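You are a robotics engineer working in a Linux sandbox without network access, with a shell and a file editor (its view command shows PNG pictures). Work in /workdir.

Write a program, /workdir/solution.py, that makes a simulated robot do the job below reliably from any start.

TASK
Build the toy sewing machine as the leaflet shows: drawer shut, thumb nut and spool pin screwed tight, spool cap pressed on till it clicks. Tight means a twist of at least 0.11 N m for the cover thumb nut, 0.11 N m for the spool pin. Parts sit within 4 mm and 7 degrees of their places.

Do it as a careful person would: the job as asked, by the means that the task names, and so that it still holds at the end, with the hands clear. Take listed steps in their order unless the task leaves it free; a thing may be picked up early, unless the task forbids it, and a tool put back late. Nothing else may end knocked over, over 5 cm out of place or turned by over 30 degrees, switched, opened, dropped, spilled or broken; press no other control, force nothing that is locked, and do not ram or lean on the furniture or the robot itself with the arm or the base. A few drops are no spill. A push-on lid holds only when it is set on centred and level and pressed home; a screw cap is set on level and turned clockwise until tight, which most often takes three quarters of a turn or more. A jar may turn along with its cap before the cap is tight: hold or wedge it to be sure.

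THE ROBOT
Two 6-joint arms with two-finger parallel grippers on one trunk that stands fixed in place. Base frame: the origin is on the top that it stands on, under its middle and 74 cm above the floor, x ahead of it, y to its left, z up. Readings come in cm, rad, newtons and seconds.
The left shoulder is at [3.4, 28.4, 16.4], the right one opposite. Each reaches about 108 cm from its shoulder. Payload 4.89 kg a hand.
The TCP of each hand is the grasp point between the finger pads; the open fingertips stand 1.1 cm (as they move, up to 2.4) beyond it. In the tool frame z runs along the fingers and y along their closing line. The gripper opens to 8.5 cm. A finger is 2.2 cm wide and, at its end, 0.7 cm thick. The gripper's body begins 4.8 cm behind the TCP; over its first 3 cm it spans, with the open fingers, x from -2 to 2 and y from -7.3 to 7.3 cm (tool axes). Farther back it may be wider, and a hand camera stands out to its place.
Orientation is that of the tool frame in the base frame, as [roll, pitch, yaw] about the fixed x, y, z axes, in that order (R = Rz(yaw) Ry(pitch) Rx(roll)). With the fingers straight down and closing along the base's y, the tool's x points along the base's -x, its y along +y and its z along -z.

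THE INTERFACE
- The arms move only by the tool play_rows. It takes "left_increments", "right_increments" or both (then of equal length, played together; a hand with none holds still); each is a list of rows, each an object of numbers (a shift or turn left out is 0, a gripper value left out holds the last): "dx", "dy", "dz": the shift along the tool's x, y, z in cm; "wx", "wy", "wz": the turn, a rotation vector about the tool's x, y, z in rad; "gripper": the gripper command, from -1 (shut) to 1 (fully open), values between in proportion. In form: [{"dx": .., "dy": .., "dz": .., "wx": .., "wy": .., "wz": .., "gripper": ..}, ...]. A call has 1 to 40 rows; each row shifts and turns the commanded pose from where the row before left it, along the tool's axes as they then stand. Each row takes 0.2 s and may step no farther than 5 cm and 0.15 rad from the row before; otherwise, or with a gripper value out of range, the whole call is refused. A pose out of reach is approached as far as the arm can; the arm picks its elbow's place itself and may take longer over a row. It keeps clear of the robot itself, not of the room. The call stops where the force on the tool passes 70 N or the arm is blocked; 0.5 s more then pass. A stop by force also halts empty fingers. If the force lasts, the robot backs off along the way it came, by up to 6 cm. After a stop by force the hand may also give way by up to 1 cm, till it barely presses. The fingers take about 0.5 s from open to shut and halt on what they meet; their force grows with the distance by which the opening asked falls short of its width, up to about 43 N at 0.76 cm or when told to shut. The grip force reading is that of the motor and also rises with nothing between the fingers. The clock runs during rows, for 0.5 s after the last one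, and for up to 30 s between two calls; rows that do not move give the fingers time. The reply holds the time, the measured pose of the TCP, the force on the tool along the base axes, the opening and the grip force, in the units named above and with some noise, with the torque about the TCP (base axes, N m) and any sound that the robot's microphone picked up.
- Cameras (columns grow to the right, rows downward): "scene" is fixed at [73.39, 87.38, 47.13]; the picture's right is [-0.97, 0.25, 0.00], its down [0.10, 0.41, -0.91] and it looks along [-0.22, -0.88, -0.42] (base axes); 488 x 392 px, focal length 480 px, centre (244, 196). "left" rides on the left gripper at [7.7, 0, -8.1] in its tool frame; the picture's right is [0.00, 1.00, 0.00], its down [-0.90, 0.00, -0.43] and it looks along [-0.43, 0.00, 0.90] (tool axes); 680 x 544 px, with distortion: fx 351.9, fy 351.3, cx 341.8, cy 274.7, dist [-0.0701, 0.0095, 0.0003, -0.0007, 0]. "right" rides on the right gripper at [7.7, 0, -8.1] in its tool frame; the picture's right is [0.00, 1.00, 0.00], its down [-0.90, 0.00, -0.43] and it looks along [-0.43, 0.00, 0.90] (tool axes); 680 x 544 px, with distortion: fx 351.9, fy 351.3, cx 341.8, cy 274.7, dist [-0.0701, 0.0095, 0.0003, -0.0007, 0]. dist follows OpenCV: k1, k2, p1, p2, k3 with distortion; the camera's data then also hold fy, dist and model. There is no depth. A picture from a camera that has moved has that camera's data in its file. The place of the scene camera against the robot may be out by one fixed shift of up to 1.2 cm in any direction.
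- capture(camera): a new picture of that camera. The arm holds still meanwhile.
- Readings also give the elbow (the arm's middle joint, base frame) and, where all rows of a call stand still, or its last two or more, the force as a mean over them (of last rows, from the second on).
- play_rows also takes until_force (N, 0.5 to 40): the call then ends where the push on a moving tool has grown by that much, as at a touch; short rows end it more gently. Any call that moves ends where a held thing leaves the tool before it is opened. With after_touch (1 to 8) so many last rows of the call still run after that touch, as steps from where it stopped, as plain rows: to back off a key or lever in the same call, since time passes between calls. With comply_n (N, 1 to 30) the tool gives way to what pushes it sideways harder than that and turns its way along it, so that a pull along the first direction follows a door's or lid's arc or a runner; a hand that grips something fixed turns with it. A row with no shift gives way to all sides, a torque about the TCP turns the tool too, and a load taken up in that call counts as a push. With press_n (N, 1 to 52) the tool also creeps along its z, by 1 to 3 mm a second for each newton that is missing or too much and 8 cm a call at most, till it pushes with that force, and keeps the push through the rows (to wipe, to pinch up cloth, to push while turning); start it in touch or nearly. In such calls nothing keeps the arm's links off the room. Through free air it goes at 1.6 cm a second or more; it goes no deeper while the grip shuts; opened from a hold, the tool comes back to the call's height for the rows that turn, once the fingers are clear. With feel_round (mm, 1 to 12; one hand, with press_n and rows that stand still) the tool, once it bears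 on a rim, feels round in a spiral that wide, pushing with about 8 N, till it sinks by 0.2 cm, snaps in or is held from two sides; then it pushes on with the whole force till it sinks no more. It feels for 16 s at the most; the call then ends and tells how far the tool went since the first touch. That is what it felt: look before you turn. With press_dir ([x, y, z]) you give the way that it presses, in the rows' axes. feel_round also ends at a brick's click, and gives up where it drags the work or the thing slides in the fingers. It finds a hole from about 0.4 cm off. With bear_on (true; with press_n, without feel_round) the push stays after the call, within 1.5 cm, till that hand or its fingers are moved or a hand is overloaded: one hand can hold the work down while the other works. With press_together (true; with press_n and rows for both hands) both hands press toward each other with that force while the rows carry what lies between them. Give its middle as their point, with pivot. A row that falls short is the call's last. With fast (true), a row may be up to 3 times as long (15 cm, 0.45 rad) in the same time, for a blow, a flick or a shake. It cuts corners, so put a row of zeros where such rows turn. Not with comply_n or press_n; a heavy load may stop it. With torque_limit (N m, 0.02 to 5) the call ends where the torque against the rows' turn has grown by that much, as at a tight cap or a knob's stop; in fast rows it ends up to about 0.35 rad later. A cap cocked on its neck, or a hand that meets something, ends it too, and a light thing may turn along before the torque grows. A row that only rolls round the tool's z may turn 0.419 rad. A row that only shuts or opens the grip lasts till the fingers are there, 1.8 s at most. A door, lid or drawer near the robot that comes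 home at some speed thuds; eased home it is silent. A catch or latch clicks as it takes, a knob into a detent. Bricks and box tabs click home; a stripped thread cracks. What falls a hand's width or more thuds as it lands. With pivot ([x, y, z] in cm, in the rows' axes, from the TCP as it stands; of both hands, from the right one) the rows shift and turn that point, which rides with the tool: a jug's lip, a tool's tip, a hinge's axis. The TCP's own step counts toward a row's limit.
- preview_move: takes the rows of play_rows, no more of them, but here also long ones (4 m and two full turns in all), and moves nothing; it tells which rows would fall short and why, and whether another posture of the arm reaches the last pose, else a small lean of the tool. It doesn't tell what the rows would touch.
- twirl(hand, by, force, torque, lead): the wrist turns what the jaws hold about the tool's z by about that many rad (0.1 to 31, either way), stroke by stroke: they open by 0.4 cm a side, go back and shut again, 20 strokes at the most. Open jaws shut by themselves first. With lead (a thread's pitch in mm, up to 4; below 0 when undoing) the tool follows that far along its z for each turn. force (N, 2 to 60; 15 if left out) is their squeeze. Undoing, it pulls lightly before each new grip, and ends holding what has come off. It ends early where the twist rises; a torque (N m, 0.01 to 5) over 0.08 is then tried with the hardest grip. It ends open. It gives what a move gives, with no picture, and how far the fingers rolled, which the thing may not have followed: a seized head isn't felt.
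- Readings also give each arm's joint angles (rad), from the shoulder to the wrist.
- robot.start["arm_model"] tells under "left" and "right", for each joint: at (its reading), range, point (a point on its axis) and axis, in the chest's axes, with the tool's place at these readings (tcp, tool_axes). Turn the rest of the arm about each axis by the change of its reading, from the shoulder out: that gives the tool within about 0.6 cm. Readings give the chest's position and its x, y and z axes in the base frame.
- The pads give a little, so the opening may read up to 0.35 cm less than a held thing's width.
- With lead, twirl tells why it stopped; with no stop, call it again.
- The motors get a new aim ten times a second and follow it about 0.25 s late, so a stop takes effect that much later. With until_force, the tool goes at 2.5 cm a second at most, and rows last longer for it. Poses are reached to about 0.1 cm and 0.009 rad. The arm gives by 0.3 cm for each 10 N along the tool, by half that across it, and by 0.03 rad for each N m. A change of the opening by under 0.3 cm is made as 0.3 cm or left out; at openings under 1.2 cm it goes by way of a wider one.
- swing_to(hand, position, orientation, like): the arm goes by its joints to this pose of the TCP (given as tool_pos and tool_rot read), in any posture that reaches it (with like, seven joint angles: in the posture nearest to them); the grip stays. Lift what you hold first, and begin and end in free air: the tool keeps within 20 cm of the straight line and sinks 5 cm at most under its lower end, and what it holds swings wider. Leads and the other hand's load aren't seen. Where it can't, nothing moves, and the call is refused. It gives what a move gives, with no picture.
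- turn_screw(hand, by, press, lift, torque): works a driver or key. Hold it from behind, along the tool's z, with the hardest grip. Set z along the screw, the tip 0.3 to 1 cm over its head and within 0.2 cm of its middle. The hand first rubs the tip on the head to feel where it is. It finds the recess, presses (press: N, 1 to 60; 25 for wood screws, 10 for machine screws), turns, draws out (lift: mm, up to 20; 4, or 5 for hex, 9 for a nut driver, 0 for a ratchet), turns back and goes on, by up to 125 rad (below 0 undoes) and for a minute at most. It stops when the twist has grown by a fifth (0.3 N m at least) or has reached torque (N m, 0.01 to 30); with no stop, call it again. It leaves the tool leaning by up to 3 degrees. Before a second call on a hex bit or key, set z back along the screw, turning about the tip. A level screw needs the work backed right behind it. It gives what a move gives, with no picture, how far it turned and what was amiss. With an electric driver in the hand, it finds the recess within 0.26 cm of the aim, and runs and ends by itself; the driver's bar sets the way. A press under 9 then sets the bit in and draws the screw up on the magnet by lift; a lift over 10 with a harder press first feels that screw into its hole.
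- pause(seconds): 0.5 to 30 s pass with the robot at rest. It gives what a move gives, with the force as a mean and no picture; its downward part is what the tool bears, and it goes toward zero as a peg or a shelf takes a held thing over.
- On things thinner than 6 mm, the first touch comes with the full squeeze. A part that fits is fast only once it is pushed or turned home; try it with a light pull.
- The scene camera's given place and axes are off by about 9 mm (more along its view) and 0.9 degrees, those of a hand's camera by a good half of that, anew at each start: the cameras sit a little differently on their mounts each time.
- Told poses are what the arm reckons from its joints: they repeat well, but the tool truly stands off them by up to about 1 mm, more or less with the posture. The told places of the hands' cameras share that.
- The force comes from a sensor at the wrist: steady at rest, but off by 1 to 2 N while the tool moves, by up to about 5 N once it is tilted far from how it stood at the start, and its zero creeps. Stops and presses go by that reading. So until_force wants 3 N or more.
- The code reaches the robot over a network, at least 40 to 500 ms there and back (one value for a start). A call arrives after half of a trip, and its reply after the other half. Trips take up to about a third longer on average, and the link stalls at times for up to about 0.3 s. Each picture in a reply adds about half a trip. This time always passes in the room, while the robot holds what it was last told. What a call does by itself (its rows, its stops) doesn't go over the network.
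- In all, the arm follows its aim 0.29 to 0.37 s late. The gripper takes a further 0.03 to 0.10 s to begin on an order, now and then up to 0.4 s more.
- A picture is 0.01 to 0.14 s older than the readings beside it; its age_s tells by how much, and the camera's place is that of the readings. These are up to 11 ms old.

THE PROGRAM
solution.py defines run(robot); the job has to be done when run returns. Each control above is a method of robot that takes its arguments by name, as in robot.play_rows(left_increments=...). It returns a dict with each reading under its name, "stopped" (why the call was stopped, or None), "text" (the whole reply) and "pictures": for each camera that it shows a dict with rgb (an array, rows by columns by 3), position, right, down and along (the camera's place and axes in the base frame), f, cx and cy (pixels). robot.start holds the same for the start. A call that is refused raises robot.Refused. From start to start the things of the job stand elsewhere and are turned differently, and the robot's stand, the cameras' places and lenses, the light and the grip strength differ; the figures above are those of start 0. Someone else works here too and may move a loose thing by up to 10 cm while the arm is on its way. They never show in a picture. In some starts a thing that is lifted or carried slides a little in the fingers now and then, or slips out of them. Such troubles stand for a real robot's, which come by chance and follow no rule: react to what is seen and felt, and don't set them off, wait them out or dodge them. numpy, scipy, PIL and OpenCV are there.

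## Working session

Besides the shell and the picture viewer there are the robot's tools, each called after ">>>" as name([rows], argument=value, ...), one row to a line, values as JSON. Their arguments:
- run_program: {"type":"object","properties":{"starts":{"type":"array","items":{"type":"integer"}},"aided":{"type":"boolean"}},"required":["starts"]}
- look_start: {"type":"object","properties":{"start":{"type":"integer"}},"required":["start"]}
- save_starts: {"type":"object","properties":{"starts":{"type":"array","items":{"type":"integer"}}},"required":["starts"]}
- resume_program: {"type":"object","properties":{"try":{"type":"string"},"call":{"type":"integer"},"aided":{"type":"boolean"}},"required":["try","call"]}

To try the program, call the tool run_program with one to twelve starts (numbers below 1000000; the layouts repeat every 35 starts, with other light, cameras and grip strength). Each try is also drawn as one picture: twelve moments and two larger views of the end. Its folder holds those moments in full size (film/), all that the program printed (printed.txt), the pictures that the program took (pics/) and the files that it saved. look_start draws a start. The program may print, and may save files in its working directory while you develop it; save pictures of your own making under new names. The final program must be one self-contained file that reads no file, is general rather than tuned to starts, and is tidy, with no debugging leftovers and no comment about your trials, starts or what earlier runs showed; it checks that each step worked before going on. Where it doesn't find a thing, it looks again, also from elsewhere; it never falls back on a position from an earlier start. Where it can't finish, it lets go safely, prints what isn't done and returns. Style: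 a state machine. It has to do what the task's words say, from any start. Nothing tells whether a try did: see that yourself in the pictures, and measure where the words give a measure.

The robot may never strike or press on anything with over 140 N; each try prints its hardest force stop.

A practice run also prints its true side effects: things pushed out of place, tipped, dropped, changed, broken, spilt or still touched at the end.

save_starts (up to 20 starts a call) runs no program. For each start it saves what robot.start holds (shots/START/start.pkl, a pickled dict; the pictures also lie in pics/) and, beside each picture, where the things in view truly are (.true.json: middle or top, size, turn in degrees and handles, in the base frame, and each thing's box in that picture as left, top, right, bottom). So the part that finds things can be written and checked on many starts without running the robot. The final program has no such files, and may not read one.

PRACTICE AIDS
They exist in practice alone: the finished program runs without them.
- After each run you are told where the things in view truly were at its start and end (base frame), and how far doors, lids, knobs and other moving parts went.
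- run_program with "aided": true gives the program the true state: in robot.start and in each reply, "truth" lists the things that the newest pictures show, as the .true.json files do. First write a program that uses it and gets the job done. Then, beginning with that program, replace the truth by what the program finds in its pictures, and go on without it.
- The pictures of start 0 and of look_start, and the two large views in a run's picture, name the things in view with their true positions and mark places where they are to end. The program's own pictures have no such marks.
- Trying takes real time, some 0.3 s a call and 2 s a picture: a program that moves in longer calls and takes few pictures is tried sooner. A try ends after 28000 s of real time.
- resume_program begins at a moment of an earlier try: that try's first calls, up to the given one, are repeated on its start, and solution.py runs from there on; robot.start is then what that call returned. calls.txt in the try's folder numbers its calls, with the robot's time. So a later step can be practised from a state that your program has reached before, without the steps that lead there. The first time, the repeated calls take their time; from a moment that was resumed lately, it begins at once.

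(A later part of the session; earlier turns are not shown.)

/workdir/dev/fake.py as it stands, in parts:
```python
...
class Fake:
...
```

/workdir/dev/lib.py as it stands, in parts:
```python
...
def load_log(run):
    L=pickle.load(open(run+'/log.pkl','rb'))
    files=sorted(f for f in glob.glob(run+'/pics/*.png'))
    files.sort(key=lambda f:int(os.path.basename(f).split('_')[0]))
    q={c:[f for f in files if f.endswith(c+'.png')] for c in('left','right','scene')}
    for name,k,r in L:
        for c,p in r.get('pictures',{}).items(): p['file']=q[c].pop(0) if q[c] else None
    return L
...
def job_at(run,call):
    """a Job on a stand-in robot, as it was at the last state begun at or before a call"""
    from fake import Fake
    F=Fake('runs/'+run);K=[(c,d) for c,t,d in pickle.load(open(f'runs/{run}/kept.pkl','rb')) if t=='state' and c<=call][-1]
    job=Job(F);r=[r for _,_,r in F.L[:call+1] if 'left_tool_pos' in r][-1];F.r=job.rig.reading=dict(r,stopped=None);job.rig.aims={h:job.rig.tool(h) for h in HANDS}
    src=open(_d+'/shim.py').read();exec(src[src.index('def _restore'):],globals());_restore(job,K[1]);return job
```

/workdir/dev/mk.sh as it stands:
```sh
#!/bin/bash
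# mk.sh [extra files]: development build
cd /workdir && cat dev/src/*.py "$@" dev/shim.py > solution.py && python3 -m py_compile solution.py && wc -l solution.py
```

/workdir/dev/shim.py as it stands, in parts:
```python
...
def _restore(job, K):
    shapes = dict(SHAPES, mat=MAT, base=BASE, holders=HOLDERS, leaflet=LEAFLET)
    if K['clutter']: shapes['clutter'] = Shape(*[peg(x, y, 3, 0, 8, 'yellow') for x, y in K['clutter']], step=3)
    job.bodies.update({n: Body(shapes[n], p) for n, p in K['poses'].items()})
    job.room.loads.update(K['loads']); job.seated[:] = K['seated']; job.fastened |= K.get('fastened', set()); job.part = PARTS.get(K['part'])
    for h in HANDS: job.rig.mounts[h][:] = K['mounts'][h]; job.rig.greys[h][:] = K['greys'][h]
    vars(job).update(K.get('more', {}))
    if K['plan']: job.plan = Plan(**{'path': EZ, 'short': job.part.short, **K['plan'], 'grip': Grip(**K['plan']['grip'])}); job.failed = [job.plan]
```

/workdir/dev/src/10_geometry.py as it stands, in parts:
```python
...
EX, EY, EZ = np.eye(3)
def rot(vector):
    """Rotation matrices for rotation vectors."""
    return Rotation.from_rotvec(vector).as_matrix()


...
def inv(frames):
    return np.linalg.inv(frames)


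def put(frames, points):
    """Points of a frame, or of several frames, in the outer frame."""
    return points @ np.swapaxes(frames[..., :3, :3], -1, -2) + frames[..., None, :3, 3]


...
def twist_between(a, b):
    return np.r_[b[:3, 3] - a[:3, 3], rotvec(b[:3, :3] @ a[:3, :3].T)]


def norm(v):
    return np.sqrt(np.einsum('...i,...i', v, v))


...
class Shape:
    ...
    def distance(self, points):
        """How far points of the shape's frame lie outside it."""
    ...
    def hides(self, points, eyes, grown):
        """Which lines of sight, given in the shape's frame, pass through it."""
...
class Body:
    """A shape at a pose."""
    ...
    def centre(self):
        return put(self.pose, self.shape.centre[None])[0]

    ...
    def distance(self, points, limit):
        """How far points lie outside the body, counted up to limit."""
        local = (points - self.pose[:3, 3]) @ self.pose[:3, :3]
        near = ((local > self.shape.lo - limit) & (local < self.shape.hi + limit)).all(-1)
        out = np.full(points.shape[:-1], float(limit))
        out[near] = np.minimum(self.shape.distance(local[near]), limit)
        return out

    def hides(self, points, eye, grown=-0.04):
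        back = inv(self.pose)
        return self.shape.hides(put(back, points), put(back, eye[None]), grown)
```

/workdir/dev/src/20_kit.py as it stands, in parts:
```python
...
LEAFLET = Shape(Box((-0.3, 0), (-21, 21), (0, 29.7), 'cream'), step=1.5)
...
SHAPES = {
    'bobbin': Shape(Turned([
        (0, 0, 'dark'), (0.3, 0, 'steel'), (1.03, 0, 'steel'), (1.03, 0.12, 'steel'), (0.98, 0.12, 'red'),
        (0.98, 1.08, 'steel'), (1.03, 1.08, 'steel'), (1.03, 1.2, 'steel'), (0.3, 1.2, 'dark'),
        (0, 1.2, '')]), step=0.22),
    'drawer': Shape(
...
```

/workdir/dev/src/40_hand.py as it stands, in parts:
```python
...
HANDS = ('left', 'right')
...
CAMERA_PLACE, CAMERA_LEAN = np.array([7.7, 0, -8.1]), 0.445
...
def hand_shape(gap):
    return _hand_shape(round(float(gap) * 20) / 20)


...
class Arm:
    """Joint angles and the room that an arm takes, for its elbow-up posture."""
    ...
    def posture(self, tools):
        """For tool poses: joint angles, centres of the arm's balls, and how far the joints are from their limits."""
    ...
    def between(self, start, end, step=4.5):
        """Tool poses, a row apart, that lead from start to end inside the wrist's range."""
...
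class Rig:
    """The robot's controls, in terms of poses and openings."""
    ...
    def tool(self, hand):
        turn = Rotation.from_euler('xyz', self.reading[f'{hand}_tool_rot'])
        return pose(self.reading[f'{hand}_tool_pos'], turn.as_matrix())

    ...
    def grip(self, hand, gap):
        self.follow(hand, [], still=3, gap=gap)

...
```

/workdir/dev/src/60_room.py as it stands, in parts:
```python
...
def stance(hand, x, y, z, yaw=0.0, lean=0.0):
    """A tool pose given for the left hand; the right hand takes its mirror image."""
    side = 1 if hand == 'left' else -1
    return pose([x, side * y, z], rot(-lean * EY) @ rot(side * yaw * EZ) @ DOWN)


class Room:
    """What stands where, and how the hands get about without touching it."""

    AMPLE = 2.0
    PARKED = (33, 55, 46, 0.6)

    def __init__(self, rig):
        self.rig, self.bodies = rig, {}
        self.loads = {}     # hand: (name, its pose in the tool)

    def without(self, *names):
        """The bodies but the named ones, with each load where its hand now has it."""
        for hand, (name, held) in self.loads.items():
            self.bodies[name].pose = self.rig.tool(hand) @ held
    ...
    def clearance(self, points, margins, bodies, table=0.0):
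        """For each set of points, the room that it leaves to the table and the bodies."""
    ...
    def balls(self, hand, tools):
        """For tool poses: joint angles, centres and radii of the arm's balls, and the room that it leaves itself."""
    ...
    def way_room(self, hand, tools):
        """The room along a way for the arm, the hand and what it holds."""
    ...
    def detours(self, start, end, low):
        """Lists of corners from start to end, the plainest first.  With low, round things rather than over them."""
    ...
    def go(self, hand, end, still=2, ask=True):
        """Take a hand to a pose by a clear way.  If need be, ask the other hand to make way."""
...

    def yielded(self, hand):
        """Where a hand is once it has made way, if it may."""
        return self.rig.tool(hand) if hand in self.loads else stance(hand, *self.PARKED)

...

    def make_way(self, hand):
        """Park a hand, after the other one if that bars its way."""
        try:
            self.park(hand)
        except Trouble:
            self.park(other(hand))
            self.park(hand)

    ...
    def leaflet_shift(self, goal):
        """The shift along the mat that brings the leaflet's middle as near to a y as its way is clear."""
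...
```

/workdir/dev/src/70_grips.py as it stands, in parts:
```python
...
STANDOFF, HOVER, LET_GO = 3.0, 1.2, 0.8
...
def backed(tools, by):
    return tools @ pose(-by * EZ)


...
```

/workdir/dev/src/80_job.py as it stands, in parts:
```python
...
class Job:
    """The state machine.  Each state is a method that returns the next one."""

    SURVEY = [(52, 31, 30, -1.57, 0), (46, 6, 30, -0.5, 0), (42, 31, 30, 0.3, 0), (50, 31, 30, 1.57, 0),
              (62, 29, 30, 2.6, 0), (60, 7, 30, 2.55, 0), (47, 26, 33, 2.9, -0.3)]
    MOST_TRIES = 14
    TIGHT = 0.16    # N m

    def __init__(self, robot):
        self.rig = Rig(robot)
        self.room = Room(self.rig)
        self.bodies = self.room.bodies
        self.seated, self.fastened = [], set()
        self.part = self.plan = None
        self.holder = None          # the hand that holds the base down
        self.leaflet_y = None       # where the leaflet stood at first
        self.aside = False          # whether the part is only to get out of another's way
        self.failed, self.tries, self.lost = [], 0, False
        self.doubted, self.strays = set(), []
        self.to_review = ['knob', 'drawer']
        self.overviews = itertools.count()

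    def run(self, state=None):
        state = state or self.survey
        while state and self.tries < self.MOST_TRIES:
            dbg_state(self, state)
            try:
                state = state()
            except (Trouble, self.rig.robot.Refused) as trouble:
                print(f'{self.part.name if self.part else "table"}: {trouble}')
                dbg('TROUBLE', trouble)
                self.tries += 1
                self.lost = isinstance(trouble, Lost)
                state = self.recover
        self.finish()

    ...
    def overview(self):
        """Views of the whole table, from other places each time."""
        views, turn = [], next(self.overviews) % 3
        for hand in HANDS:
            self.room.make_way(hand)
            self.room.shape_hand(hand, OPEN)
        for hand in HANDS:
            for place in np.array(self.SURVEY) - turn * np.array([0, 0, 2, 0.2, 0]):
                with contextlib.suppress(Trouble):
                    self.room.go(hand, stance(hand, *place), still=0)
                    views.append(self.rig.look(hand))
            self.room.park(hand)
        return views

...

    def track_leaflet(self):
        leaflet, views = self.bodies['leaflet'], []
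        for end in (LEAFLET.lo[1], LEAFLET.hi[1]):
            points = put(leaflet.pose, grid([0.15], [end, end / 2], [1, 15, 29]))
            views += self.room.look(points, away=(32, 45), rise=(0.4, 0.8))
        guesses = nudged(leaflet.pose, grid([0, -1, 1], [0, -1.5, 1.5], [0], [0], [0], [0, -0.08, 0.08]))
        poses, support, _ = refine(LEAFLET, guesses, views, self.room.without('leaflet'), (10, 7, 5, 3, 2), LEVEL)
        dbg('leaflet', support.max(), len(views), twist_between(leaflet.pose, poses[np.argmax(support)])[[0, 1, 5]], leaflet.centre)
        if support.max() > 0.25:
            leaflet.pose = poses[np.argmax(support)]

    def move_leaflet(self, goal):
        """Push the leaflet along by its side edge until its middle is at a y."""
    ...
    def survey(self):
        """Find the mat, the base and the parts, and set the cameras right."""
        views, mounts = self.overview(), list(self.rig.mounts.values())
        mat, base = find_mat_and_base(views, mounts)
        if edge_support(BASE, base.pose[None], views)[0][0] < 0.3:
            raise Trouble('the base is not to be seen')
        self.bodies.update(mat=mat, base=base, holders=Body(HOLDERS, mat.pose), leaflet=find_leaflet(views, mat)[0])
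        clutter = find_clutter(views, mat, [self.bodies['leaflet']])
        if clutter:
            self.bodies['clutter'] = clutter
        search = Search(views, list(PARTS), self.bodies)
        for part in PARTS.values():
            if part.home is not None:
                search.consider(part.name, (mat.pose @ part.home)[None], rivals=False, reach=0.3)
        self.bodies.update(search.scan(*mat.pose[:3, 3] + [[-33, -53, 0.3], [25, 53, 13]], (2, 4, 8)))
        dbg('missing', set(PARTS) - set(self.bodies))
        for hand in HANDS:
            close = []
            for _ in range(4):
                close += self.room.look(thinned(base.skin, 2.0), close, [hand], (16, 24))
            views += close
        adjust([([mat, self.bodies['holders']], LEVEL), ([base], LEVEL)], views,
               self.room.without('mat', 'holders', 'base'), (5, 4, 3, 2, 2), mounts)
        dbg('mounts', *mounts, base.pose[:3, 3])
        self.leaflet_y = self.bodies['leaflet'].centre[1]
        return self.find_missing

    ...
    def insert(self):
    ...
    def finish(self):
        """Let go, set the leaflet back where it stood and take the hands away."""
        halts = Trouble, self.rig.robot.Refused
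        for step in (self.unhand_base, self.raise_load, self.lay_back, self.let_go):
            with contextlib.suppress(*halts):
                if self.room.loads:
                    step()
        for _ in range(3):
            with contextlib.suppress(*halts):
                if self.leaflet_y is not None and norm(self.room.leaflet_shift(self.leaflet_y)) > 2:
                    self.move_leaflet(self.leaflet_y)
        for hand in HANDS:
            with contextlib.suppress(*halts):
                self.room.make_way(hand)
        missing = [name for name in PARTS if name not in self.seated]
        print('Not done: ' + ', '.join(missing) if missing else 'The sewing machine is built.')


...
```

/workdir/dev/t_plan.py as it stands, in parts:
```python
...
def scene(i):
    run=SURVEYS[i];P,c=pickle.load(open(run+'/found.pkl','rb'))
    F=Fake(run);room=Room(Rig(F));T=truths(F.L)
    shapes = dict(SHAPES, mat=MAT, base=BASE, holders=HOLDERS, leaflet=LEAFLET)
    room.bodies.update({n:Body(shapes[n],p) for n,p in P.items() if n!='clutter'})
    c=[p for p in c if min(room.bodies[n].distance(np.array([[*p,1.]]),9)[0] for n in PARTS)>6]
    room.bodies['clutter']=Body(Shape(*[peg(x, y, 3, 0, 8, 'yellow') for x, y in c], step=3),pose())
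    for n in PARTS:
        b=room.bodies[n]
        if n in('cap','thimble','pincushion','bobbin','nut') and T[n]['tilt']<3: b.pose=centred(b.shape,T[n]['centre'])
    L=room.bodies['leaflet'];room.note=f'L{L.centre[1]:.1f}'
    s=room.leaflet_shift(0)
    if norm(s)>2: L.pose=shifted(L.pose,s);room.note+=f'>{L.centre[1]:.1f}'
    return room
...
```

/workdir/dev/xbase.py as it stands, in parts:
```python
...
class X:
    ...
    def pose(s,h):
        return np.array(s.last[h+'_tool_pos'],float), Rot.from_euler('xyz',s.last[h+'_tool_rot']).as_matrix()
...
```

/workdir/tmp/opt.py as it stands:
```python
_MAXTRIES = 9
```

```bash
cd /workdir && cat dev/why.py; sed -n 115,150p runs/024_start4/notes.txt | cut -c1-160 | uniq -f2 | head -30
```

```text
"""why.py layout:part ... : what keeps the planner from a plan"""
import sys;sys.path.insert(0,'dev')
from t_plan import *
import collections
def blockers(room,n,tools,width,along):
    out=[]
    for name,b in room.bodies.items():
        if name==n: continue
        r=np.min([room.hand_room(t,width+by,[b],-9,True) for by in (0,LET_GO) for t in along],0)
        out.append((name,r))
    out.append(('table',room.hand_room(tools,width,[],0,True)))
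    return out
def why(arg):
    i,n=arg.split(':');i=int(i);room=scene(i);done=[]
    for m,p in PARTS.items():
        seat=room.bodies['base'].pose@p.seat
        if m==n: break
        room.bodies[m].pose=seat;done.append(m)
    P=Planner(room,p,done,[]);b=room.bodies[n];B=room.bodies['base'].pose
    near=sorted((float(o.distance(b.skin,9).min()),k) for k,o in room.bodies.items() if k not in(n,'mat'))[:4]
    s=f"{arg}: at {b.centre.round(1)} z {b.pose[:3,2].round(2)} base {B[:2,3].round(1)} yaw {np.degrees(np.arctan2(B[1,0],B[0,0])):.0f} near {[(k,round(d,1)) for d,k in near]}"
    for lab,frames in (('take',p.variants(b.pose)),('leave',p.variants(shifted(seat,P.short*P.way)))):
        G=grips(p);c=P.rough_costs(G,frames)
        s+=f'\n   {lab}: rough ok grips {np.isfinite(c).any((0,2)).sum()}/{len(G)} min {c.min():.1f};'
        cnt=collections.Counter();best={}
        for w in {g.width for g in G}:
            tools=(frames@np.array([g.tool for g in G if g.width==w])[:,None]).reshape(-1,4,4);tools=tools[tools[:,2,2]<0.03]
            if not len(tools): continue
            bl=blockers(room,n,tools,w,[tools]);bl.append(('ARM',np.where(np.isfinite(P.arm_costs(tools)).any(0),9,-9)))
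            R=np.array([r for _,r in bl]);bad=R<0.11
            for j in range(len(tools)):
                if bad[:,j].sum()<=1:
                    k=bl[np.argmin(R[:,j])][0] if bad[:,j].any() else 'ok';cnt[k]+=1;best[k]=max(best.get(k,-9),R[:,j].min())
        s+=' sole: '+', '.join(f'{k} {v} ({best[k]:.2f})' for k,v in cnt.most_common(6))
    return s
if __name__=='__main__':
    for r in pmap(why,sys.argv[1:]): print(r,flush=True)
[120 76s] == drawer locate
[126 77s] located 0.410 0.092 0.017 [ 63.378 -32.051   0.972] tilt 90.066
[126 77s] neighbour plate 2 0.716
[126 77s] neighbour shaft 2 0.440
[126 77s] neighbour cover 1 0.670
[126 77s] neighbour cap 1 0.579
[126 77s] == drawer choose_grip
[126 79s] plan right True 2.234 0.555 4.900 6.900 [ 0.961  0.277 -0.001  0.003 -0.013 -1.   ] [ 1.     0.007 -0.    -0.     0.    -1.   ]
[126 79s] == drawer pick
[128 80s] TROUBLE no clear way for the right hand
[128 80s] == drawer recover
[130 80s] == drawer locate
[130 81s] look: no way right
[137 88s] located 0.405 0.017 0.014 [ 63.364 -32.041   0.985] tilt 89.980
[137 89s] neighbour plate 2 0.701
[137 89s] neighbour shaft 1 0.417
[137 89s] neighbour cover 1 0.665
[137 89s] == drawer choose_grip
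[137 89s] plan right True 2.574 0.555 4.900 6.900 [-0.96  -0.281 -0.     0.    -0.    -1.   ] [-1.    -0.007  0.    -0.     0.    -1.   ]
[137 89s] == drawer pick
[138 90s] TROUBLE no clear way for the right hand
[138 90s] == drawer recover
[140 90s] == drawer locate
[140 92s] look: no way right
[146 97s] located 0.401 0.020 0.010 [ 63.367 -32.042   0.992] tilt 90.189
[146 97s] neighbour plate 2 0.701
[146 97s] neighbour shaft 1 0.408
[146 97s] neighbour cover 1 0.667
[146 97s] == drawer choose_grip
```

```bash
cd /workdir && ls shots | tr '\n' ' '; cat > tmp/t45.py <<'E'
import sys;sys.path.insert(0,'dev')
from t_plan import *
P0=[]
for i in range(24):
    P,c=pickle.load(open(SURVEYS[i]+'/found.pkl','rb'));lf=Body(LEAFLET,P['leaflet']);F=Fake(SURVEYS[i]);rig=Rig(F)
    out=[]
    for st in [Room.PARKED]+Job.SURVEY+[(45,28,45,0),(40,38,46,0.3)]:
        out.append(min((lf.distance(rig.arms[h].posture(stance(h,*st)[None])[1][0],30)-Arm.RADII).min() for h in HANDS))
    print(i,P['mat'][:2,3].round(1),lf.centre[:2].round(1),round(np.arctan2(-lf.pose[0,1],lf.pose[1,1]),2),np.round(out,1))
E
python3 tmp/t45.py; grep -h "leaflet" runs/024_start1/notes.txt runs/023_start19/notes.txt runs/023_start0/notes.txt| cut -c1-200
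```

```text
0 1 10 11 12 13 14 15 16 17 18 19 2 20 21 22 23 3 4 5 6 7 8 9 0 [43.9  5. ] [18.6  4.8] -0.05 [-1.4  1.3  7.1  3.1  1.7 -0.3  2.6  1.9  3.2  0.2]
1 [49.  -9.9] [21.2 -8.4] -0.13 [-2.5 -0.1  5.6  2.   0.3 -1.8  1.6  0.5  1.9 -0.8]
2 [48.9  5. ] [21.8  1.1] 0.04 [ 2.2  4.6 10.   5.   4.9  3.4  5.3  5.1  6.1  2.7]
3 [49. -5.] [21.4  1. ] 0.08 [2.5 4.  9.2 4.2 4.3 3.  4.6 4.5 5.2 2. ]
4 [49.   5.1] [19.5  9.6] -0.09 [-5.   2.5  8.3  4.2  2.9  0.8  3.8  3.1  4.5  1.3]
5 [49.  -9.9] [20.3 -5. ] -0.11 [-0.2  0.3  5.9  1.7  0.7 -1.   1.6  0.9  2.1 -1.1]
6 [48.7  5. ] [19.9  2.9] 0.03 [0.5 2.2 7.7 3.1 2.5 0.9 3.1 2.7 3.9 0.6]
7 [49.  5.] [20.   0.4] 0.08 [2.9 3.6 8.5 3.4 3.6 2.9 4.2 4.1 4.4 1.5]
8 [49.  0.] [20.8  5.1] 0.01 [-1.4  2.2  8.   3.9  2.6  0.6  3.4  2.8  4.2  1. ]
9 [49.   4.9] [22.8 11.5] 0.06 [-5.3  3.   8.6  5.   3.4  1.3  4.4  3.6  5.   2. ]
10 [48.9  0. ] [20.  -6.9] -0.02 [-2.6  1.   6.8  3.1  1.4 -0.7  2.5  1.6  3.   0.2]
11 [49.  -9.9] [24.8 -2.6] -0.02 [ 1.8  6.7 12.4  7.4  7.   5.1  7.5  7.3  8.5  4.7]
12 [49.  0.] [22.3 -5.6] 0.09 [-1.2  5.6 11.4  7.   6.1  4.   6.7  6.3  7.7  4.1]
13 [49.  0.] [20.6  2.9] 0.08 [1.  2.2 7.5 2.8 2.5 1.1 3.1 2.7 3.8 0.4]
14 [49.   5.1] [21.2  0.2] 0.11 [3.  4.1 9.1 4.  4.1 3.5 4.8 4.7 4.9 2.1]
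15 [48.9 -4.9] [21.9  6.7] 0.08 [-2.1  1.8  7.6  3.8  2.2  0.1  3.1  2.4  3.8  0.8]
16 [49. 10.] [21.6  4.2] 0.07 [-0.3  2.3  8.   3.6  2.7  0.9  3.4  2.9  4.2  0.8]
17 [49.   5.1] [22.9  1. ] 0.0 [ 2.3  6.  11.6  6.5  6.3  4.6  6.7  6.5  7.6  4.1]
18 [48.9  5.1] [22.3 -2. ] -0.06 [1.5 4.3 9.8 4.9 4.6 3.  5.1 4.8 6.  2.4]
19 [49.  10.2] [23.7 10.1] 0.0 [-3.2  5.  10.7  6.5  5.4  3.3  6.2  5.6  7.   3.6]
20 [48.9  5.1] [21.7  5.4] -0.07 [-1.5  4.6 10.4  6.1  5.   2.9  5.8  5.3  6.6  3.2]
21 [49. 10.] [24.5  9. ] -0.02 [-1.9  6.2 11.9  7.6  6.7  4.5  7.3  6.9  8.2  4.7]
22 [49. -5.] [21.5 -2.7] 0.15 [ 1.1  6.  11.3  5.9  6.   4.9  7.3  7.1  6.7  4.5]
23 [48.9 -5.1] [20.2  0.5] 0.09 [3.  3.6 8.5 3.4 3.6 2.9 4.2 4.1 4.4 1.5]
[49 35s] == bobbin centre_leaflet
[53 36s] leaflet 0.428 2 [ 0.03   0.082 -0.002] [ 25.417 -10.423  13.284]
[57 37s] pushed leaflet right [-0.435  0.    -0.9  ] [ 26.27  -32.146  17.75 ] [-0.004 10.323  0.   ] [ 0.18 -2.3  -0.69]
[62 37s] leaflet 0.549 2 [-0.785 -0.173 -0.006] [25.496  0.093 13.286]
[673 155s] leaflet 0.370 2 [-0.166  1.079  0.006] [24.707 -0.033 13.286]
[677 155s] pushed leaflet left [-0.434 -0.022 -0.901] [25.244 22.906 12.562] [  0.005 -11.422  -0.   ] [ 0.01  1.11 -0.58]
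[683 156s] leaflet 0.283 2 [-0.88  -1.907 -0.071] [ 24.601 -10.277  13.286]
[47 28s] == bobbin centre_leaflet
[51 28s] leaflet 0.324 2 [-0.232  1.356  0.018] [25.328 10.864 13.277]
[55 29s] pushed leaflet left [-0.435  0.    -0.9  ] [25.558 33.893 17.74 ] [ -0.002 -12.081  -0.   ] [-0.37 -0.92  0.1 ]
[60 30s] leaflet 0.528 2 [-0.092 -0.547 -0.022] [25.128 -0.192 13.279]
[770 175s] leaflet 0.295 2 [-0.095 -0.149  0.002] [25.048 -0.576 13.279]
[774 175s] pushed leaflet right [-0.435 -0.002 -0.9  ] [ 25.579 -22.539  12.534] [ 0.002 11.602  0.   ] [-0.87 -1.57  1.93]
[779 176s] leaflet 0.350 2 [-0.454 -0.116 -0.003] [24.913 10.941 13.28 ]
```

```bash
cd /workdir && cat > tmp/t46.py <<'E'
import sys,json,glob;sys.path.insert(0,'dev')
from t_plan import *
for i in range(24):
    P,c=pickle.load(open(SURVEYS[i]+'/found.pkl','rb'));lf=Body(LEAFLET,P['leaflet'])
    t=None
    for f in glob.glob(f'shots/{i}/pics/*.true.json'):
        J=json.load(open(f))
        for x in (J if isinstance(J,list) else J.get('things',J)):
            if 'leaflet' in str(x)[:60]: t=x if isinstance(x,dict) else J[x]
    print(i,lf.centre.round(1),lf.pose[:3,3].round(1),lf.pose[:3,2].round(2),{k:v for k,v in (t or {}).items() if k not in('box','name')})
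for r in sorted(glob.glob('runs/02[1-4]*')):
    K=[d for c,t,d in pickle.load(open(r+'/kept.pkl','rb')) if t=='state' and 'leaflet' in d['poses']]
    if K: print(r,Body(LEAFLET,K[0]['poses']['leaflet']).centre.round(1),K[0]['poses']['leaflet'][:3,1].round(2))
E
python3 tmp/t46.py | cut -c1-220
```

```text
0 [18.6  4.8 13.3] [26.2  4.4  0.5] [-0.5   0.02  0.87] {}
1 [21.2 -8.4 13.3] [28.7 -9.4  0.5] [-0.5   0.07  0.87] {}
2 [21.8  1.1 13.3] [29.3  1.4  0.5] [-0.5  -0.02  0.87] {}
3 [21.4  1.  13.3] [28.9  1.7  0.5] [-0.5  -0.04  0.87] {}
4 [19.5  9.6 13.3] [27.   9.   0.5] [-0.5   0.05  0.87] {}
5 [20.3 -5.  13.3] [27.8 -5.9  0.5] [-0.5   0.05  0.87] {}
6 [19.9  2.9 13.3] [27.4  3.1  0.5] [-0.5  -0.01  0.87] {}
7 [20.   0.4 13.3] [27.5  1.   0.5] [-0.5  -0.04  0.87] {}
8 [20.8  5.1 13.3] [28.4  5.1  0.5] [-0.5  -0.01  0.87] {}
9 [22.8 11.5 13.3] [30.3 12.   0.5] [-0.5  -0.03  0.87] {}
10 [20.  -6.9 13.3] [27.6 -7.   0.5] [-0.5   0.01  0.87] {}
11 [24.8 -2.6 13.3] [32.4 -2.8  0.5] [-0.5   0.01  0.87] {}
12 [22.3 -5.6 13.3] [29.8 -4.9  0.5] [-0.5  -0.05  0.87] {}
13 [20.6  2.9 13.3] [28.1  3.5  0.5] [-0.5  -0.04  0.87] {}
14 [21.2  0.2 13.3] [28.7  1.1  0.5] [-0.5  -0.06  0.87] {}
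15 [21.9  6.7 13.3] [29.5  7.2  0.5] [-0.5  -0.04  0.87] {}
16 [21.6  4.2 13.3] [29.1  4.7  0.5] [-0.5  -0.04  0.87] {}
17 [22.9  1.  13.3] [30.4  1.1  0.5] [-0.5  -0.    0.87] {}
18 [22.3 -2.  13.3] [29.8 -2.4  0.5] [-0.5   0.03  0.87] {}
19 [23.7 10.1 13.3] [31.2 10.1  0.5] [-0.5  -0.    0.87] {}
20 [21.7  5.4 13.3] [29.2  4.9  0.5] [-0.5   0.04  0.87] {}
21 [24.5  9.  13.3] [32.1  8.9  0.5] [-0.5   0.01  0.87] {}
22 [21.5 -2.7 13.3] [29.  -1.7  0.5] [-0.49 -0.07  0.87] {}
23 [20.2  0.5 13.3] [27.7  1.2  0.5] [-0.5  -0.05  0.87] {}
runs/021_start0 [19.   5.  13.3] [ 0.06  1.   -0.  ]
runs/021_start1 [21.9 -8.7 13.3] [0.1 1.  0. ]
runs/021_start12 [22.3 -5.6 13.3] [-0.09  1.   -0.  ]
runs/021_start13 [21.7  3.  13.3] [-0.03  1.    0.  ]
runs/021_start19 [23.7 10.1 13.3] [-0.  1. -0.]Traceback (most recent call last):
  File "/workdir/tmp/t46.py", line 12, in <module>
    K=[d for c,t,d in pickle.load(open(r+'/kept.pkl','rb')) if t=='state' and 'leaflet' in d['poses']]
                                  ~~~~^^^^^^^^^^^^^^^^^^^^
FileNotFoundError: [Errno 2] No such file or directory: 'runs/022_start13/kept.pkl'
```

```bash
cd /workdir && cat > tmp/t47.py <<'E'
import sys;sys.path.insert(0,'dev')
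from t_plan import *
LF=[Body(LEAFLET,pickle.load(open(SURVEYS[i]+'/found.pkl','rb'))[0]['leaflet']) for i in range(24)]
rigs=[Rig(Fake(SURVEYS[i])) for i in range(24)];rig=rigs[0]
def clear(st):
    return np.sort([min((lf.distance(rig.arms[h].posture(stance(h,*st)[None])[1][0],30)-Arm.RADII).min() for h in HANDS) for lf in LF])[:3].round(1)
if __name__=='__main__':
  print('at start',np.round([min((lf.distance(r.arms[h].posture(r.tool(h)[None])[1][0],30)-Arm.RADII).min() for h in HANDS) for lf,r in zip(LF,rigs)],1))
  print(np.round([r.tool(h)[:3,3] for r in rigs for h in HANDS]).T)
  for t in range(3):
    for st in np.array(Job.SURVEY)-t*np.array([0,0,2,.2,0]): print(st,rig.arms['left'].posture(stance('left',*st)[None])[0][0,:2].round(2),clear(st))
  for z in (40,46):
    for x in (30,34,38,42):
      print(z,x,[(y,float(clear((x,y,z,0))[0]),round(float(Room(rig).balls('left',stance('left',x,y,z,0)[None])[3][0]),1)) for y in (20,24,28,32,36)])
E
python3 tmp/t47.py
```

```text
at start [5.9 4.2 5.5 3.5 5.6 4.9 5.  5.  3.6 4.  3.5 4.  4.5 3.5 2.9 3.7 4.2 7.5 5.4 5.8 2.6 3.9 5.5 4.9]
[[ 42.  60.  60.  41.  47.  54.  62.  59.  39.  53.  62.  44.  40.  55.  51.  60.  49.  53.  47.  62.  56.  54.  64.  56.  55.  61.  49.  53.  57.  55.  51.  57.  26.
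   56.  50.  47.  69.  53.  45.  56.  63.  53.  50.  55.  63.  54.  54.  52.]
 [ 21. -18.  20. -24.  30. -16.  23. -36.  28. -17.  22. -18.  26. -11.  24. -20.  27. -19.  31. -24.  35. -14.  10. -41.  11. -27.  27. -19.  38. -12.  24. -22.  29.
   -7.  26.  -9.  40. -19.  33.  -5.  29. -18.  41. -11.  35. -14.  14. -37.]
 [ 34.  32.  29.  33.  34.  34.  28.  32.  35.  36.  30.  27.  28.  29.  34.  30.  26.  37.  27.  26.  33.  26.  26.  31.  31.  29.  33.  31.  29.  32.  29.  30.  36.
   32.  30.  36.  27.  34.  32.  31.  32.  35.  35.  32.  34.  35.  33.  31.]]
[52.   31.   30.   -1.57  0.  ] [-0.05 -0.08] [-0.1  0.3  1. ]
[46.   6.  30.  -0.5  0. ] [0.48 0.08] [5.6 5.9 6.8]
[42.  31.  30.   0.3  0. ] [-0.07 -0.33] [1.7 2.  2.8]
[50.   31.   30.    1.57  0.  ] [-0.05 -0.13] [0.3 0.6 1.4]
[62.  29.  30.   2.6  0. ] [-0.01  0.16] [-1.8 -1.  -0.7]
[60.    7.   30.    2.55  0.  ] [0.37 0.33] [1.6 1.6 2.5]
[47.  26.  33.   2.9 -0.3] [0.05 0.  ] [0.5 0.9 1.6]
[52.   31.   28.   -1.77  0.  ] [-0.05 -0.08] [-0.2  0.3  0.9]
[46.   6.  28.  -0.7  0. ] [0.48 0.08] [5.6 5.9 6.7]
[42.  31.  28.   0.1  0. ] [-0.07 -0.33] [1.7 2.  2.8]
[50.   31.   28.    1.37  0.  ] [-0.05 -0.13] [0.2 0.6 1.4]
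[62.  29.  28.   2.4  0. ] [-0.01  0.17] [-1.9 -1.  -0.7]
[60.    7.   28.    2.35  0.  ] [0.37 0.34] [1.5 1.5 2.5]
[47.  26.  31.   2.7 -0.3] [0.05 0.01] [0.5 0.8 1.6]
[52.   31.   26.   -1.97  0.  ] [-0.05 -0.07] [-0.3  0.2  0.8]
[46.   6.  26.  -0.9  0. ] [0.48 0.09] [5.5 5.8 6.7]
[42.  31.  26.  -0.1  0. ] [-0.07 -0.32] [1.7 1.9 2.8]
[50.   31.   26.    1.17  0.  ] [-0.05 -0.12] [0.1 0.5 1.3]
[62.  29.  26.   2.2  0. ] [-0.01  0.18] [-2.  -1.  -0.8]
[60.    7.   26.    2.15  0.  ] [0.37 0.34] [1.4 1.5 2.4]
[47.  26.  29.   2.5 -0.3] [0.05 0.01] [0.5 0.8 1.6]
40 30 [(20, 7.0, 11.7), (24, 5.1, 13.1), (28, 3.0, 11.0), (32, 0.6, 9.4), (36, -1.6, 6.0)]
40 34 [(20, 6.5, 12.8), (24, 4.8, 13.2), (28, 2.9, 13.0), (32, 0.9, 11.0), (36, -1.0, 8.1)]
40 38 [(20, 5.8, 13.5), (24, 4.5, 13.2), (28, 2.9, 13.0), (32, 1.2, 11.7), (36, -0.6, 9.6)]
40 42 [(20, 4.8, 13.4), (24, 3.9, 13.2), (28, 2.8, 13.0), (32, 1.3, 12.3), (36, -0.2, 10.8)]
46 30 [(20, 7.0, 11.7), (24, 5.1, 13.1), (28, 3.0, 11.0), (32, 0.6, 9.4), (36, -1.6, 6.7)]
46 34 [(20, 6.4, 12.8), (24, 4.8, 13.2), (28, 2.9, 13.0), (32, 0.9, 11.2), (36, -1.0, 8.6)]
46 38 [(20, 5.6, 13.5), (24, 4.5, 13.2), (28, 2.9, 13.0), (32, 1.2, 11.9), (36, -0.6, 10.0)]
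46 42 [(20, 4.5, 13.4), (24, 3.6, 13.2), (28, 2.5, 13.0), (32, 1.2, 12.4), (36, -0.2, 11.2)]
```

```bash
cd /workdir && cat > tmp/t48.py <<'E'
import sys;sys.path.insert(0,'tmp');sys.path.insert(0,'dev')
from t47 import *
pts=np.array([Body(SHAPES[n],p).centre for i in range(24) for n,p in pickle.load(open(SURVEYS[i]+'/found.pkl','rb'))[0].items() if n in SHAPES])
print(pts.min(0),pts.max(0))
def cover(S):
    c=np.zeros(len(pts))
    for h in HANDS:
        for st in S:
            T=stance(h,*st);l=put(inv(T@pose(CAMERA_PLACE,rot(-EY*CAMERA_LEAN))),pts);hi,w=l[:,0]/l[:,2],np.abs(l[:,1]/l[:,2])
            c+=(l[:,2]>0)&(np.abs(hi)<0.77)&(w<1.0)&(norm(l)<52)&~Body(hand_shape(8.5),T).hides(pts,put(T,CAMERA_PLACE[None])[0],0.3)
    return c
A=Job.SURVEY
B=[(51,27,30,-1.57,0),(46,6,30,-.5,0),(42,30,30,.3,0),(50,28,30,1.57,0),(57,22,30,2.35,0),(60,6,30,2.55,0),(47,25,33,2.8,-.3)]
for S in (A,B):
    c=cover(S);print(np.bincount(c.astype(int)),[(p.round().tolist(),x) for p,x in zip(pts,c.tolist()) if x<3]);print([clear(s)[0] for s in S])
E
python3 tmp/t48.py
```

```text
[ 28.294 -47.074   0.699] [69.384 51.187  6.791]
[  0   0   0   3  38  73  96 116  29  29] []
[np.float64(-0.1), np.float64(5.6), np.float64(1.7), np.float64(0.3), np.float64(-1.8), np.float64(1.6), np.float64(0.5)]
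[ 0  0  1  8 23 75 95 84 52 43  3] [([57.0, 51.0, 1.0], 2.0)]
[np.float64(1.1), np.float64(5.6), np.float64(2.1), np.float64(1.1), np.float64(0.6), np.float64(1.5), np.float64(0.7)]
```

```bash
cd /workdir && grep -n "leaflet" runs/024_start4/notes.txt | cut -c1-200; cat > tmp/e8.py <<'E'
from dev.ed import *
sub(60,"""    PARKED = (33, 55, 46, 0.6)
""","""    BERTHS = np.linspace((33, 55, 46, 0.6), (36, 27, 46, 0), 8)
""")
sub(60,"""        self.loads = {}     # hand: (name, its pose in the tool)
""","""        self.loads = {}         # hand: (name, its pose in the tool)
        self.tucked = True      # whether idle arms keep close in, where no place of the leaflet meets them
""")
between(60,"    def yielded(self","    def make_way",'''    def berth(self, hand):
        """Where an idle hand waits: as far out as the leaflet leaves its upper arm room."""
        tools = np.array([stance(hand, *place) for place in self.BERTHS])
        if self.tucked:
            return tools[-1]
        room = self.clearance(self.rig.arms[hand].posture(tools[:-1])[1], Arm.RADII, [self.bodies['leaflet']])
        return tools[np.argmax(np.r_[room > 0.8, True])]

    def yielded(self, hand):
        """Where a hand is once it has made way, if it may."""
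        return self.rig.tool(hand) if hand in self.loads else self.berth(hand)

    def park(self, hand):
        if norm(twist_between(self.rig.tool(hand), self.berth(hand))) > 1:
            self.go(hand, self.berth(hand), still=0, ask=False)

''')
between(80,"    SURVEY = ","    MOST_TRIES =",'''    SURVEY = [(51, 27, 30, -1.57, 0), (46, 6, 30, -0.5, 0), (42, 30, 30, 0.3, 0), (50, 28, 30, 1.57, 0),
              (57, 22, 30, 2.35, 0), (60, 6, 30, 2.55, 0), (47, 25, 33, 2.8, -0.3)]
''')
sub(80,"np.array(self.SURVEY) - turn * np.array([0, 0, 2, 0.2, 0])","self.SURVEY + turn * np.array([1, 2.5, -2, -0.15, 0])")
sub(80,"""        self.leaflet_y = self.bodies['leaflet'].centre[1]
""","""        self.leaflet_y, self.room.tucked = self.bodies['leaflet'].centre[1], False
""")
sub(80,"""        for _ in range(3):
            with contextlib.suppress(*halts):
                if self.leaflet_y is not None and norm(self.room.leaflet_shift(self.leaflet_y)) > 2:
                    self.move_leaflet(self.leaflet_y)
        for hand in HANDS:
            with contextlib.suppress(*halts):
                self.room.make_way(hand)
""","""        self.tuck_in()
        for _ in range(3):
            if self.leaflet_y is not None and norm(self.room.leaflet_shift(self.leaflet_y)) > 2:
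                with contextlib.suppress(*self.halts):
                    self.move_leaflet(self.leaflet_y)
                self.tuck_in()
""")
sub(80,"""        halts = Trouble, self.rig.robot.Refused
""","")
sub(80,"with contextlib.suppress(*halts):","with contextlib.suppress(*self.halts):")
sub(80,"except (Trouble, self.rig.robot.Refused) as trouble:","except self.halts as trouble:")
sub(80,"""        self.rig = Rig(robot)
""","""        self.rig, self.halts = Rig(robot), (Trouble, robot.Refused)
""")
sub(80,"""    def track_leaflet(self):""","""    def tuck_in(self):
        self.room.tucked = True
        for hand in HANDS:
            with contextlib.suppress(*self.halts):
                self.room.make_way(hand)

    def track_leaflet(self):""")
sub('dev/shim.py',"    vars(job).update(K.get('more', {}))","    vars(job).update(K.get('more', {})); job.room.tucked = 'leaflet' not in K['poses']")
sub('dev/t_plan.py',"room=Room(Rig(F));","room=Room(Rig(F));room.tucked=False;")
E
python3 -c "exec(open('tmp/e8.py').read())" && dev/mk.sh tmp/opt.py && cat > tmp/t44.py <<'E'
import sys;sys.path.insert(0,'dev')
from t_plan import *
job=job_at('024_start4',127);room=job.room;pl=job.plan
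print(job.bodies['leaflet'].centre,[(job.rig.tool(h)[:3,3].round(),room.berth(h)[:3,3]) for h in HANDS])
end=backed(pl.start@pl.grip.tool,STANDOFF)
print(room.way_room('right',end[None]).T,room.way_room('right',job.rig.tool('right')[None]).T)
room.go('right',end);print('ok',[(job.rig.tool(h)[:3,3].round()) for h in HANDS])
E
python3 tmp/t44.py
```

```text
31:[46 42s] == bobbin centre_leaflet
32:[50 43s] leaflet 0.303 2 [-0.133  1.272  0.016] [22.518  9.841 13.284]
33:[53 44s] pushed leaflet left [-0.435  0.    -0.9  ] [24.918 32.825 19.498] [ 0.003 -6.995 -0.   ] [0.16 0.95 0.16]
34:[58 45s] leaflet 0.526 2 [-0.894 -0.48  -0.017] [22.401  4.057 13.286]
36:[58 45s] == bobbin centre_leaflet
37:[62 45s] leaflet 0.364 2 [-1.169 -1.024  0.01 ] [21.534  3.704 13.286]
38:[64 46s] pushed leaflet left [-0.435  0.001 -0.9  ] [23.066 24.437 19.474] [ 0.001 -2.608 -0.   ] [-0.15  1.04  0.53]
39:[69 46s] leaflet 0.363 2 [-0.466 -1.846 -0.   ] [20.374 -0.008 13.288]
2627 solution.py
[19.908 -1.852 13.288] [(array([ 59., -24.,  10.]), array([33., 55., 46.])), (array([ 33., -55.,  46.]), array([ 33., -55.,  46.]))]
[[-5.52  2.  ]] [[2. 2.]]Traceback (most recent call last):
  File "/workdir/tmp/t44.py", line 7, in <module>
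    room.go('right',end);print('ok',[(job.rig.tool(h)[:3,3].round()) for h in HANDS])
    ~~~~~~~^^^^^^^^^^^^^
  File "/workdir/dev/src/60_room.py", line 141, in go
    raise Trouble(f'no clear way for the {hand} hand')
lib.Trouble: no clear way for the right hand
```

```bash
cd /workdir && cat > tmp/t49.py <<'E'
import sys;sys.path.insert(0,'dev')
from t_plan import *
for run in sys.argv[1:]:
    L=load_log('runs/'+run);last=None;print(run)
    for c,(n,k,r) in enumerate(L):
        T=r.get('truth') or []
        for t in (T.items() if isinstance(T,dict) else T):
            if 'leaflet' in str(t)[:50]:
                s=str({k:v for k,v in t.items() if k not in('box','name','camera','boxes')})[:120]
                if s!=last: print('  ',c,s)
                last=s
E
python3 tmp/t49.py 024_start4 024_start12 024_start1 | cut -c1-150 | awk '{k=$3 $4; if(k!=p) print; p=k}' | head -40
cat > tmp/t44.py <<'E'
import sys;sys.path.insert(0,'dev')
from t_plan import *
job=job_at('024_start4',127);room=job.room;h='left'
start,end=job.rig.tool(h),room.berth(h);arm=job.rig.arms[h];print(start.round(2),arm.posture(np.array([start,end]))[0].round(2))
print(room.way_room(h,start[None]).T,room.way_room(h,end[None]).T)
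for i,corners in enumerate(room.detours(start,end,False)):
    tools = np.vstack([arm.between(a, b, 1.5) for a, b in itertools.pairwise([start, *corners])]);r=room.way_room(h,tools)
    j=r[0].argmin();cs=arm.posture(tools[[j]])[1]
    if i<12: print(i,r.min(1).round(1),r.argmin(1),len(tools),tools[j,:3,3].round(),'self',room.balls(h,tools[[j]])[3].round(1),'leaf',room.clearance(cs,Arm.RADII,[room.bodies['leaflet']]).round(1))
E
python3 tmp/t44.py
```

```text
[[ -0.75  -0.65   0.11  59.49]
 [ -0.65   0.76   0.04 -24.38]
 [ -0.11  -0.04  -0.99  10.15]
 [  0.     0.     0.     1.  ]] [[ 0.76  0.96  0.8   1.81  1.67  1.47]
 [-0.91 -0.47  1.62  1.16  1.57 -0.31]]
[[1.971 2.   ]] [[2. 2.]]
0 [2. 2.] [0 0] 61 [ 59. -23.  11.] self [4.4] leaf [2.]
1 [-5.2  2. ] [12  0] 81 [ 59. -24.  30.] self [-5.2] leaf [-2.1]
2 [-5.2  2. ] [12  0] 85 [ 59. -24.  30.] self [-5.2] leaf [-2.1]
3 [-5.2  2. ] [12  0] 89 [ 59. -24.  30.] self [-5.2] leaf [-2.1]
4 [-5.2  2. ] [12  0] 94 [ 59. -24.  29.] self [-5.2] leaf [-2.1]
5 [-5.2  2. ] [12  0] 101 [ 59. -24.  30.] self [-5.2] leaf [-2.1]
6 [-5.2  2. ] [12  0] 109 [ 59. -24.  30.] self [-5.2] leaf [-2.1]
7 [-5.2  2. ] [12  0] 118 [ 59. -24.  29.] self [-5.2] leaf [-2.1]
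8 [2. 2.] [0 0] 88 [ 59. -24.  12.] self [3.9] leaf [2.]
9 [2. 2.] [0 0] 93 [ 59. -24.  12.] self [3.9] leaf [2.]
10 [2. 2.] [0 0] 70 [ 59. -24.  11.] self [3.9] leaf [2.]
11 [2. 2.] [0 0] 73 [ 59. -24.  11.] self [3.9] leaf [2.]
```

```bash
cd /workdir && cat > tmp/t44.py <<'E'
import sys;sys.path.insert(0,'dev')
from t_plan import *
job=job_at('024_start4',127);room=job.room;room.make_way('left');h='right';pl=job.plan
start,end=job.rig.tool(h),backed(pl.start@pl.grip.tool,STANDOFF);arm=job.rig.arms[h];print(start.round(2),arm.posture(np.array([start,end]))[0].round(2))
print(room.way_room(h,start[None]).T,room.way_room(h,end[None]).T)
lf=room.bodies['leaflet'];print(lf.pose.round(2),room.clearance(arm.posture(end[None])[1],Arm.RADII,[lf]),room.clearance(arm.posture((pl.start@pl.grip.tool)[None])[1],Arm.RADII,[lf]))
for i,corners in enumerate(room.detours(start,end,False)):
    tools = np.vstack([arm.between(a, b, 1.5) for a, b in itertools.pairwise([start, *corners])]);r=room.way_room(h,tools)
    j=r[0].argmin();cs=arm.posture(tools[[j]])[1]
    if i<12 or r.min()>-1: print(i,r.min(1).round(1),r.argmin(1),len(tools),tools[j,:3,3].round(),'self',room.balls(h,tools[[j]])[3].round(1),'leaf',room.clearance(cs,Arm.RADII,[room.bodies['leaflet']]).round(1))
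E
python3 tmp/t44.py; grep -n "def " dev/lib.py; ls runs/024_start4/pics | sed -n 40,70p | grep png | tr '\n' ' '
```

```text
[[ -0.83   0.56  -0.    33.03]
 [  0.56   0.83   0.   -55.  ]
 [  0.    -0.    -1.    46.08]
 [  0.     0.     0.     1.  ]] [[-0.91 -0.46  1.62  1.15  1.57 -0.31]
 [-0.06  0.37  1.9   2.27  1.58  2.8 ]]
[[2. 2.]] [[1.208 2.   ]]
[[ 0.85  0.21 -0.49 27.3 ]
 [-0.18  0.98  0.1  -3.44]
 [ 0.5   0.    0.87  0.5 ]
 [ 0.    0.    0.    1.  ]] [1.208] [1.2]
0 [-0.6  2. ] [18  0] 36 [ 48. -43.  25.] self [11.7] leaf [-0.6]
1 [-0.6  2. ] [13  0] 53 [ 48. -43.  46.] self [11.9] leaf [-0.6]
2 [-0.6  2. ] [15  0] 57 [ 48. -43.  49.] self [12.3] leaf [-0.6]
3 [-0.6  2. ] [17  0] 61 [ 48. -43.  52.] self [12.7] leaf [-0.6]
4 [-0.6  2. ] [19  0] 65 [ 48. -43.  56.] self [10.6] leaf [-0.6]
5 [-5.2  2. ] [35  0] 73 [ 62. -32.  61.] self [-5.2] leaf [1.2]
6 [-5.2  2. ] [30  0] 81 [ 52. -40.  67.] self [-5.2] leaf [-0.4]
7 [-5.2  2. ] [17  0] 89 [ 33. -55.  73.] self [-5.2] leaf [2.]
8 [-0.6  2. ] [26  0] 61 [ 46. -43.  46.] self [11.3] leaf [-0.6]
9 [-0.6  2. ] [24  0] 79 [ 44. -41.  49.] self [10.9] leaf [-0.6]
10 [-0.6  2. ] [21  0] 43 [ 48. -43.  30.] self [11.3] leaf [-0.6]
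11 [-0.6  2. ] [49  0] 66 [ 55. -46.  19.] self [7.4] leaf [-0.6]
12 [-0.6  2. ] [27  0] 58 [ 47. -43.  46.] self [11.5] leaf [-0.6]
13 [-0.6  2. ] [59  0] 85 [ 56. -46.  25.] self [7.1] leaf [-0.6]
14 [-0.6  2. ] [27  0] 67 [ 46. -42.  50.] self [11.8] leaf [-0.6]
15 [-0.6  2. ] [35  0] 89 [ 46. -43.  34.] self [10.6] leaf [-0.6]
16 [-0.6  2. ] [26  0] 52 [ 47. -43.  35.] self [11.] leaf [-0.6]
17 [-0.6  2. ] [58  0] 77 [ 61. -49.  23.] self [7.4] leaf [-0.6]
18 [-0.6  2. ] [22  0] 44 [ 48. -43.  31.] self [11.2] leaf [-0.6]
19 [-0.6  2. ] [44  0] 64 [ 56. -46.  30.] self [7.1] leaf [-0.6]
20 [-0.6  2. ] [17  0] 49 [ 48. -43.  40.] self [11.5] leaf [-0.6]
21 [-0.6  2. ] [38  0] 67 [ 53. -45.  34.] self [7.2] leaf [-0.6]
22 [-0.6  2. ] [35  0] 66 [ 46. -42.  45.] self [10.9] leaf [-0.6]
23 [-0.6  2. ] [32  0] 85 [ 46. -42.  52.] self [11.9] leaf [-0.6]
24 [-0.6  2. ] [23  0] 45 [ 50. -44.  29.] self [12.] leaf [-0.6]
25 [-0.6  2. ] [15  0] 69 [ 40. -41.  45.] self [9.1] leaf [-0.6]
26 [-0.6  2. ] [40  0] 66 [ 52. -44.  38.] self [12.7] leaf [-0.6]
27 [-0.6  2. ] [67  0] 91 [ 61. -48.  33.] self [7.3] leaf [-0.6]
28 [-0.6  2. ] [28  0] 62 [ 49. -43.  44.] self [11.9] leaf [-0.6]
29 [-0.6  2. ] [60  0] 89 [ 60. -48.  28.] self [7.3] leaf [-0.6]
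30 [-0.6  2. ] [27  0] 51 [ 49. -44.  34.] self [11.8] leaf [-0.6]
31 [-0.6  2. ] [23  0] 69 [ 50. -44.  42.] self [12.3] leaf [-0.6]
32 [-0.6  2. ] [25  0] 60 [ 47. -43.  45.] self [11.5] leaf [-0.6]
33 [-0.6  2. ] [27  0] 79 [ 46. -42.  40.] self [10.6] leaf [-0.6]
34 [-0.6  2. ] [26  0] 51 [ 45. -42.  34.] self [10.] leaf [-0.6]
35 [-0.6  2. ] [27  0] 68 [ 42. -41.  31.] self [9.2] leaf [-0.6]
36 [-0.6  2. ] [40  0] 61 [ 48. -43.  27.] self [11.4] leaf [-0.6]
37 [-0.6  2. ] [33  0] 83 [ 47. -43.  41.] self [11.2] leaf [-0.6]
38 [-0.6  2. ] [21  0] 49 [ 51. -44.  36.] self [12.3] leaf [-0.6]
39 [-0.6  2. ] [18  0] 69 [ 50. -44.  43.] self [12.3] leaf [-0.6]
40 [-0.6  2. ] [45  0] 67 [ 51. -44.  32.] self [12.3] leaf [-0.6]
41 [-0.6  2. ] [61  0] 85 [ 49. -44.  34.] self [7.3] leaf [-0.6]
42 [-0.6  2. ] [27  0] 53 [ 44. -42.  37.] self [9.8] leaf [-0.6]
43 [-0.6  2. ] [20  0] 72 [ 38. -40.  48.] self [8.7] leaf [-0.6]
44 [-0.6  2. ] [36  0] 57 [ 49. -44.  30.] self [11.8] leaf [-0.6]
45 [-0.6  2. ] [51  0] 75 [ 46. -43.  33.] self [7.2] leaf [-0.6]
46 [-0.6  2. ] [24  0] 49 [ 48. -44.  30.] self [11.3] leaf [-0.6]
47 [-0.6  2. ] [20  0] 73 [ 51. -44.  44.] self [12.7] leaf [-0.6]
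48 [-0.6  2. ] [22  0] 44 [ 45. -43.  30.] self [10.2] leaf [-0.6]
49 [-0.6  2. ] [20  0] 63 [ 45. -42.  36.] self [10.2] leaf [-0.6]
50 [-0.6  2. ] [35  0] 63 [ 49. -44.  30.] self [11.7] leaf [-0.6]
51 [-0.6  2. ] [28  0] 85 [ 40. -41.  44.] self [9.] leaf [-0.6]
54 [-0.6  2. ] [24  0] 64 [ 48. -43.  44.] self [11.7] leaf [-0.6]
55 [-0.6  2. ] [54  0] 87 [ 60. -48.  28.] self [7.4] leaf [-0.6]
6:def tool_pose(r,h): return pose(r[h+'_tool_pos'],Rotation.from_euler('xyz',r[h+'_tool_rot']).as_matrix())
7:def load_views(run,mounts=None):
15:def draw(view,bodies,focus=None,scale=3,size=None,others=(),label='',plain=False):
30:def sheet(ims,cols,out='tmp/a.png'):
35:def centred(shape,c,R=np.eye(3)): return pose(c,R)@pose(-shape.centre)
36:def yawR(d): return rot(EZ*np.radians(d))
37:def load_log(run):
45:def with_rgb(p): return dict(p,rgb=np.ascontiguousarray(cv2.imread(p['file'])[:,:,::-1]) if p.get('file') else np.zeros((544,680,3),np.uint8))
46:def log_views(run,mounts=None,calls=None):
53:def dbg(*a): print(*[f'{x:.3f}' if isinstance(x,(float,np.floating)) else x for x in a])
54:def dbg_keep(*a): pass
55:def ortho(view,frame,xr,yr,res):
60:def gridded(im,xr,yr,res,step=1,lab=1):
69:def truths(L,lo=0,hi=10**9):
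75:def pmap(f,items):
80:def job_at(run,call):
85:    src=open(_d+'/shim.py').read();exec(src[src.index('def _restore'):],globals());_restore(job,K[1]);return job
049_left.png 052_left.png 054_right.png 059_right.png 063_left.png 065_left.png 073_left.png 076_left.png 078_left.png 080_left.png 087_left.png 089_left.png 091_left.png 094_left.png 096_left.png 100_left.png 
```

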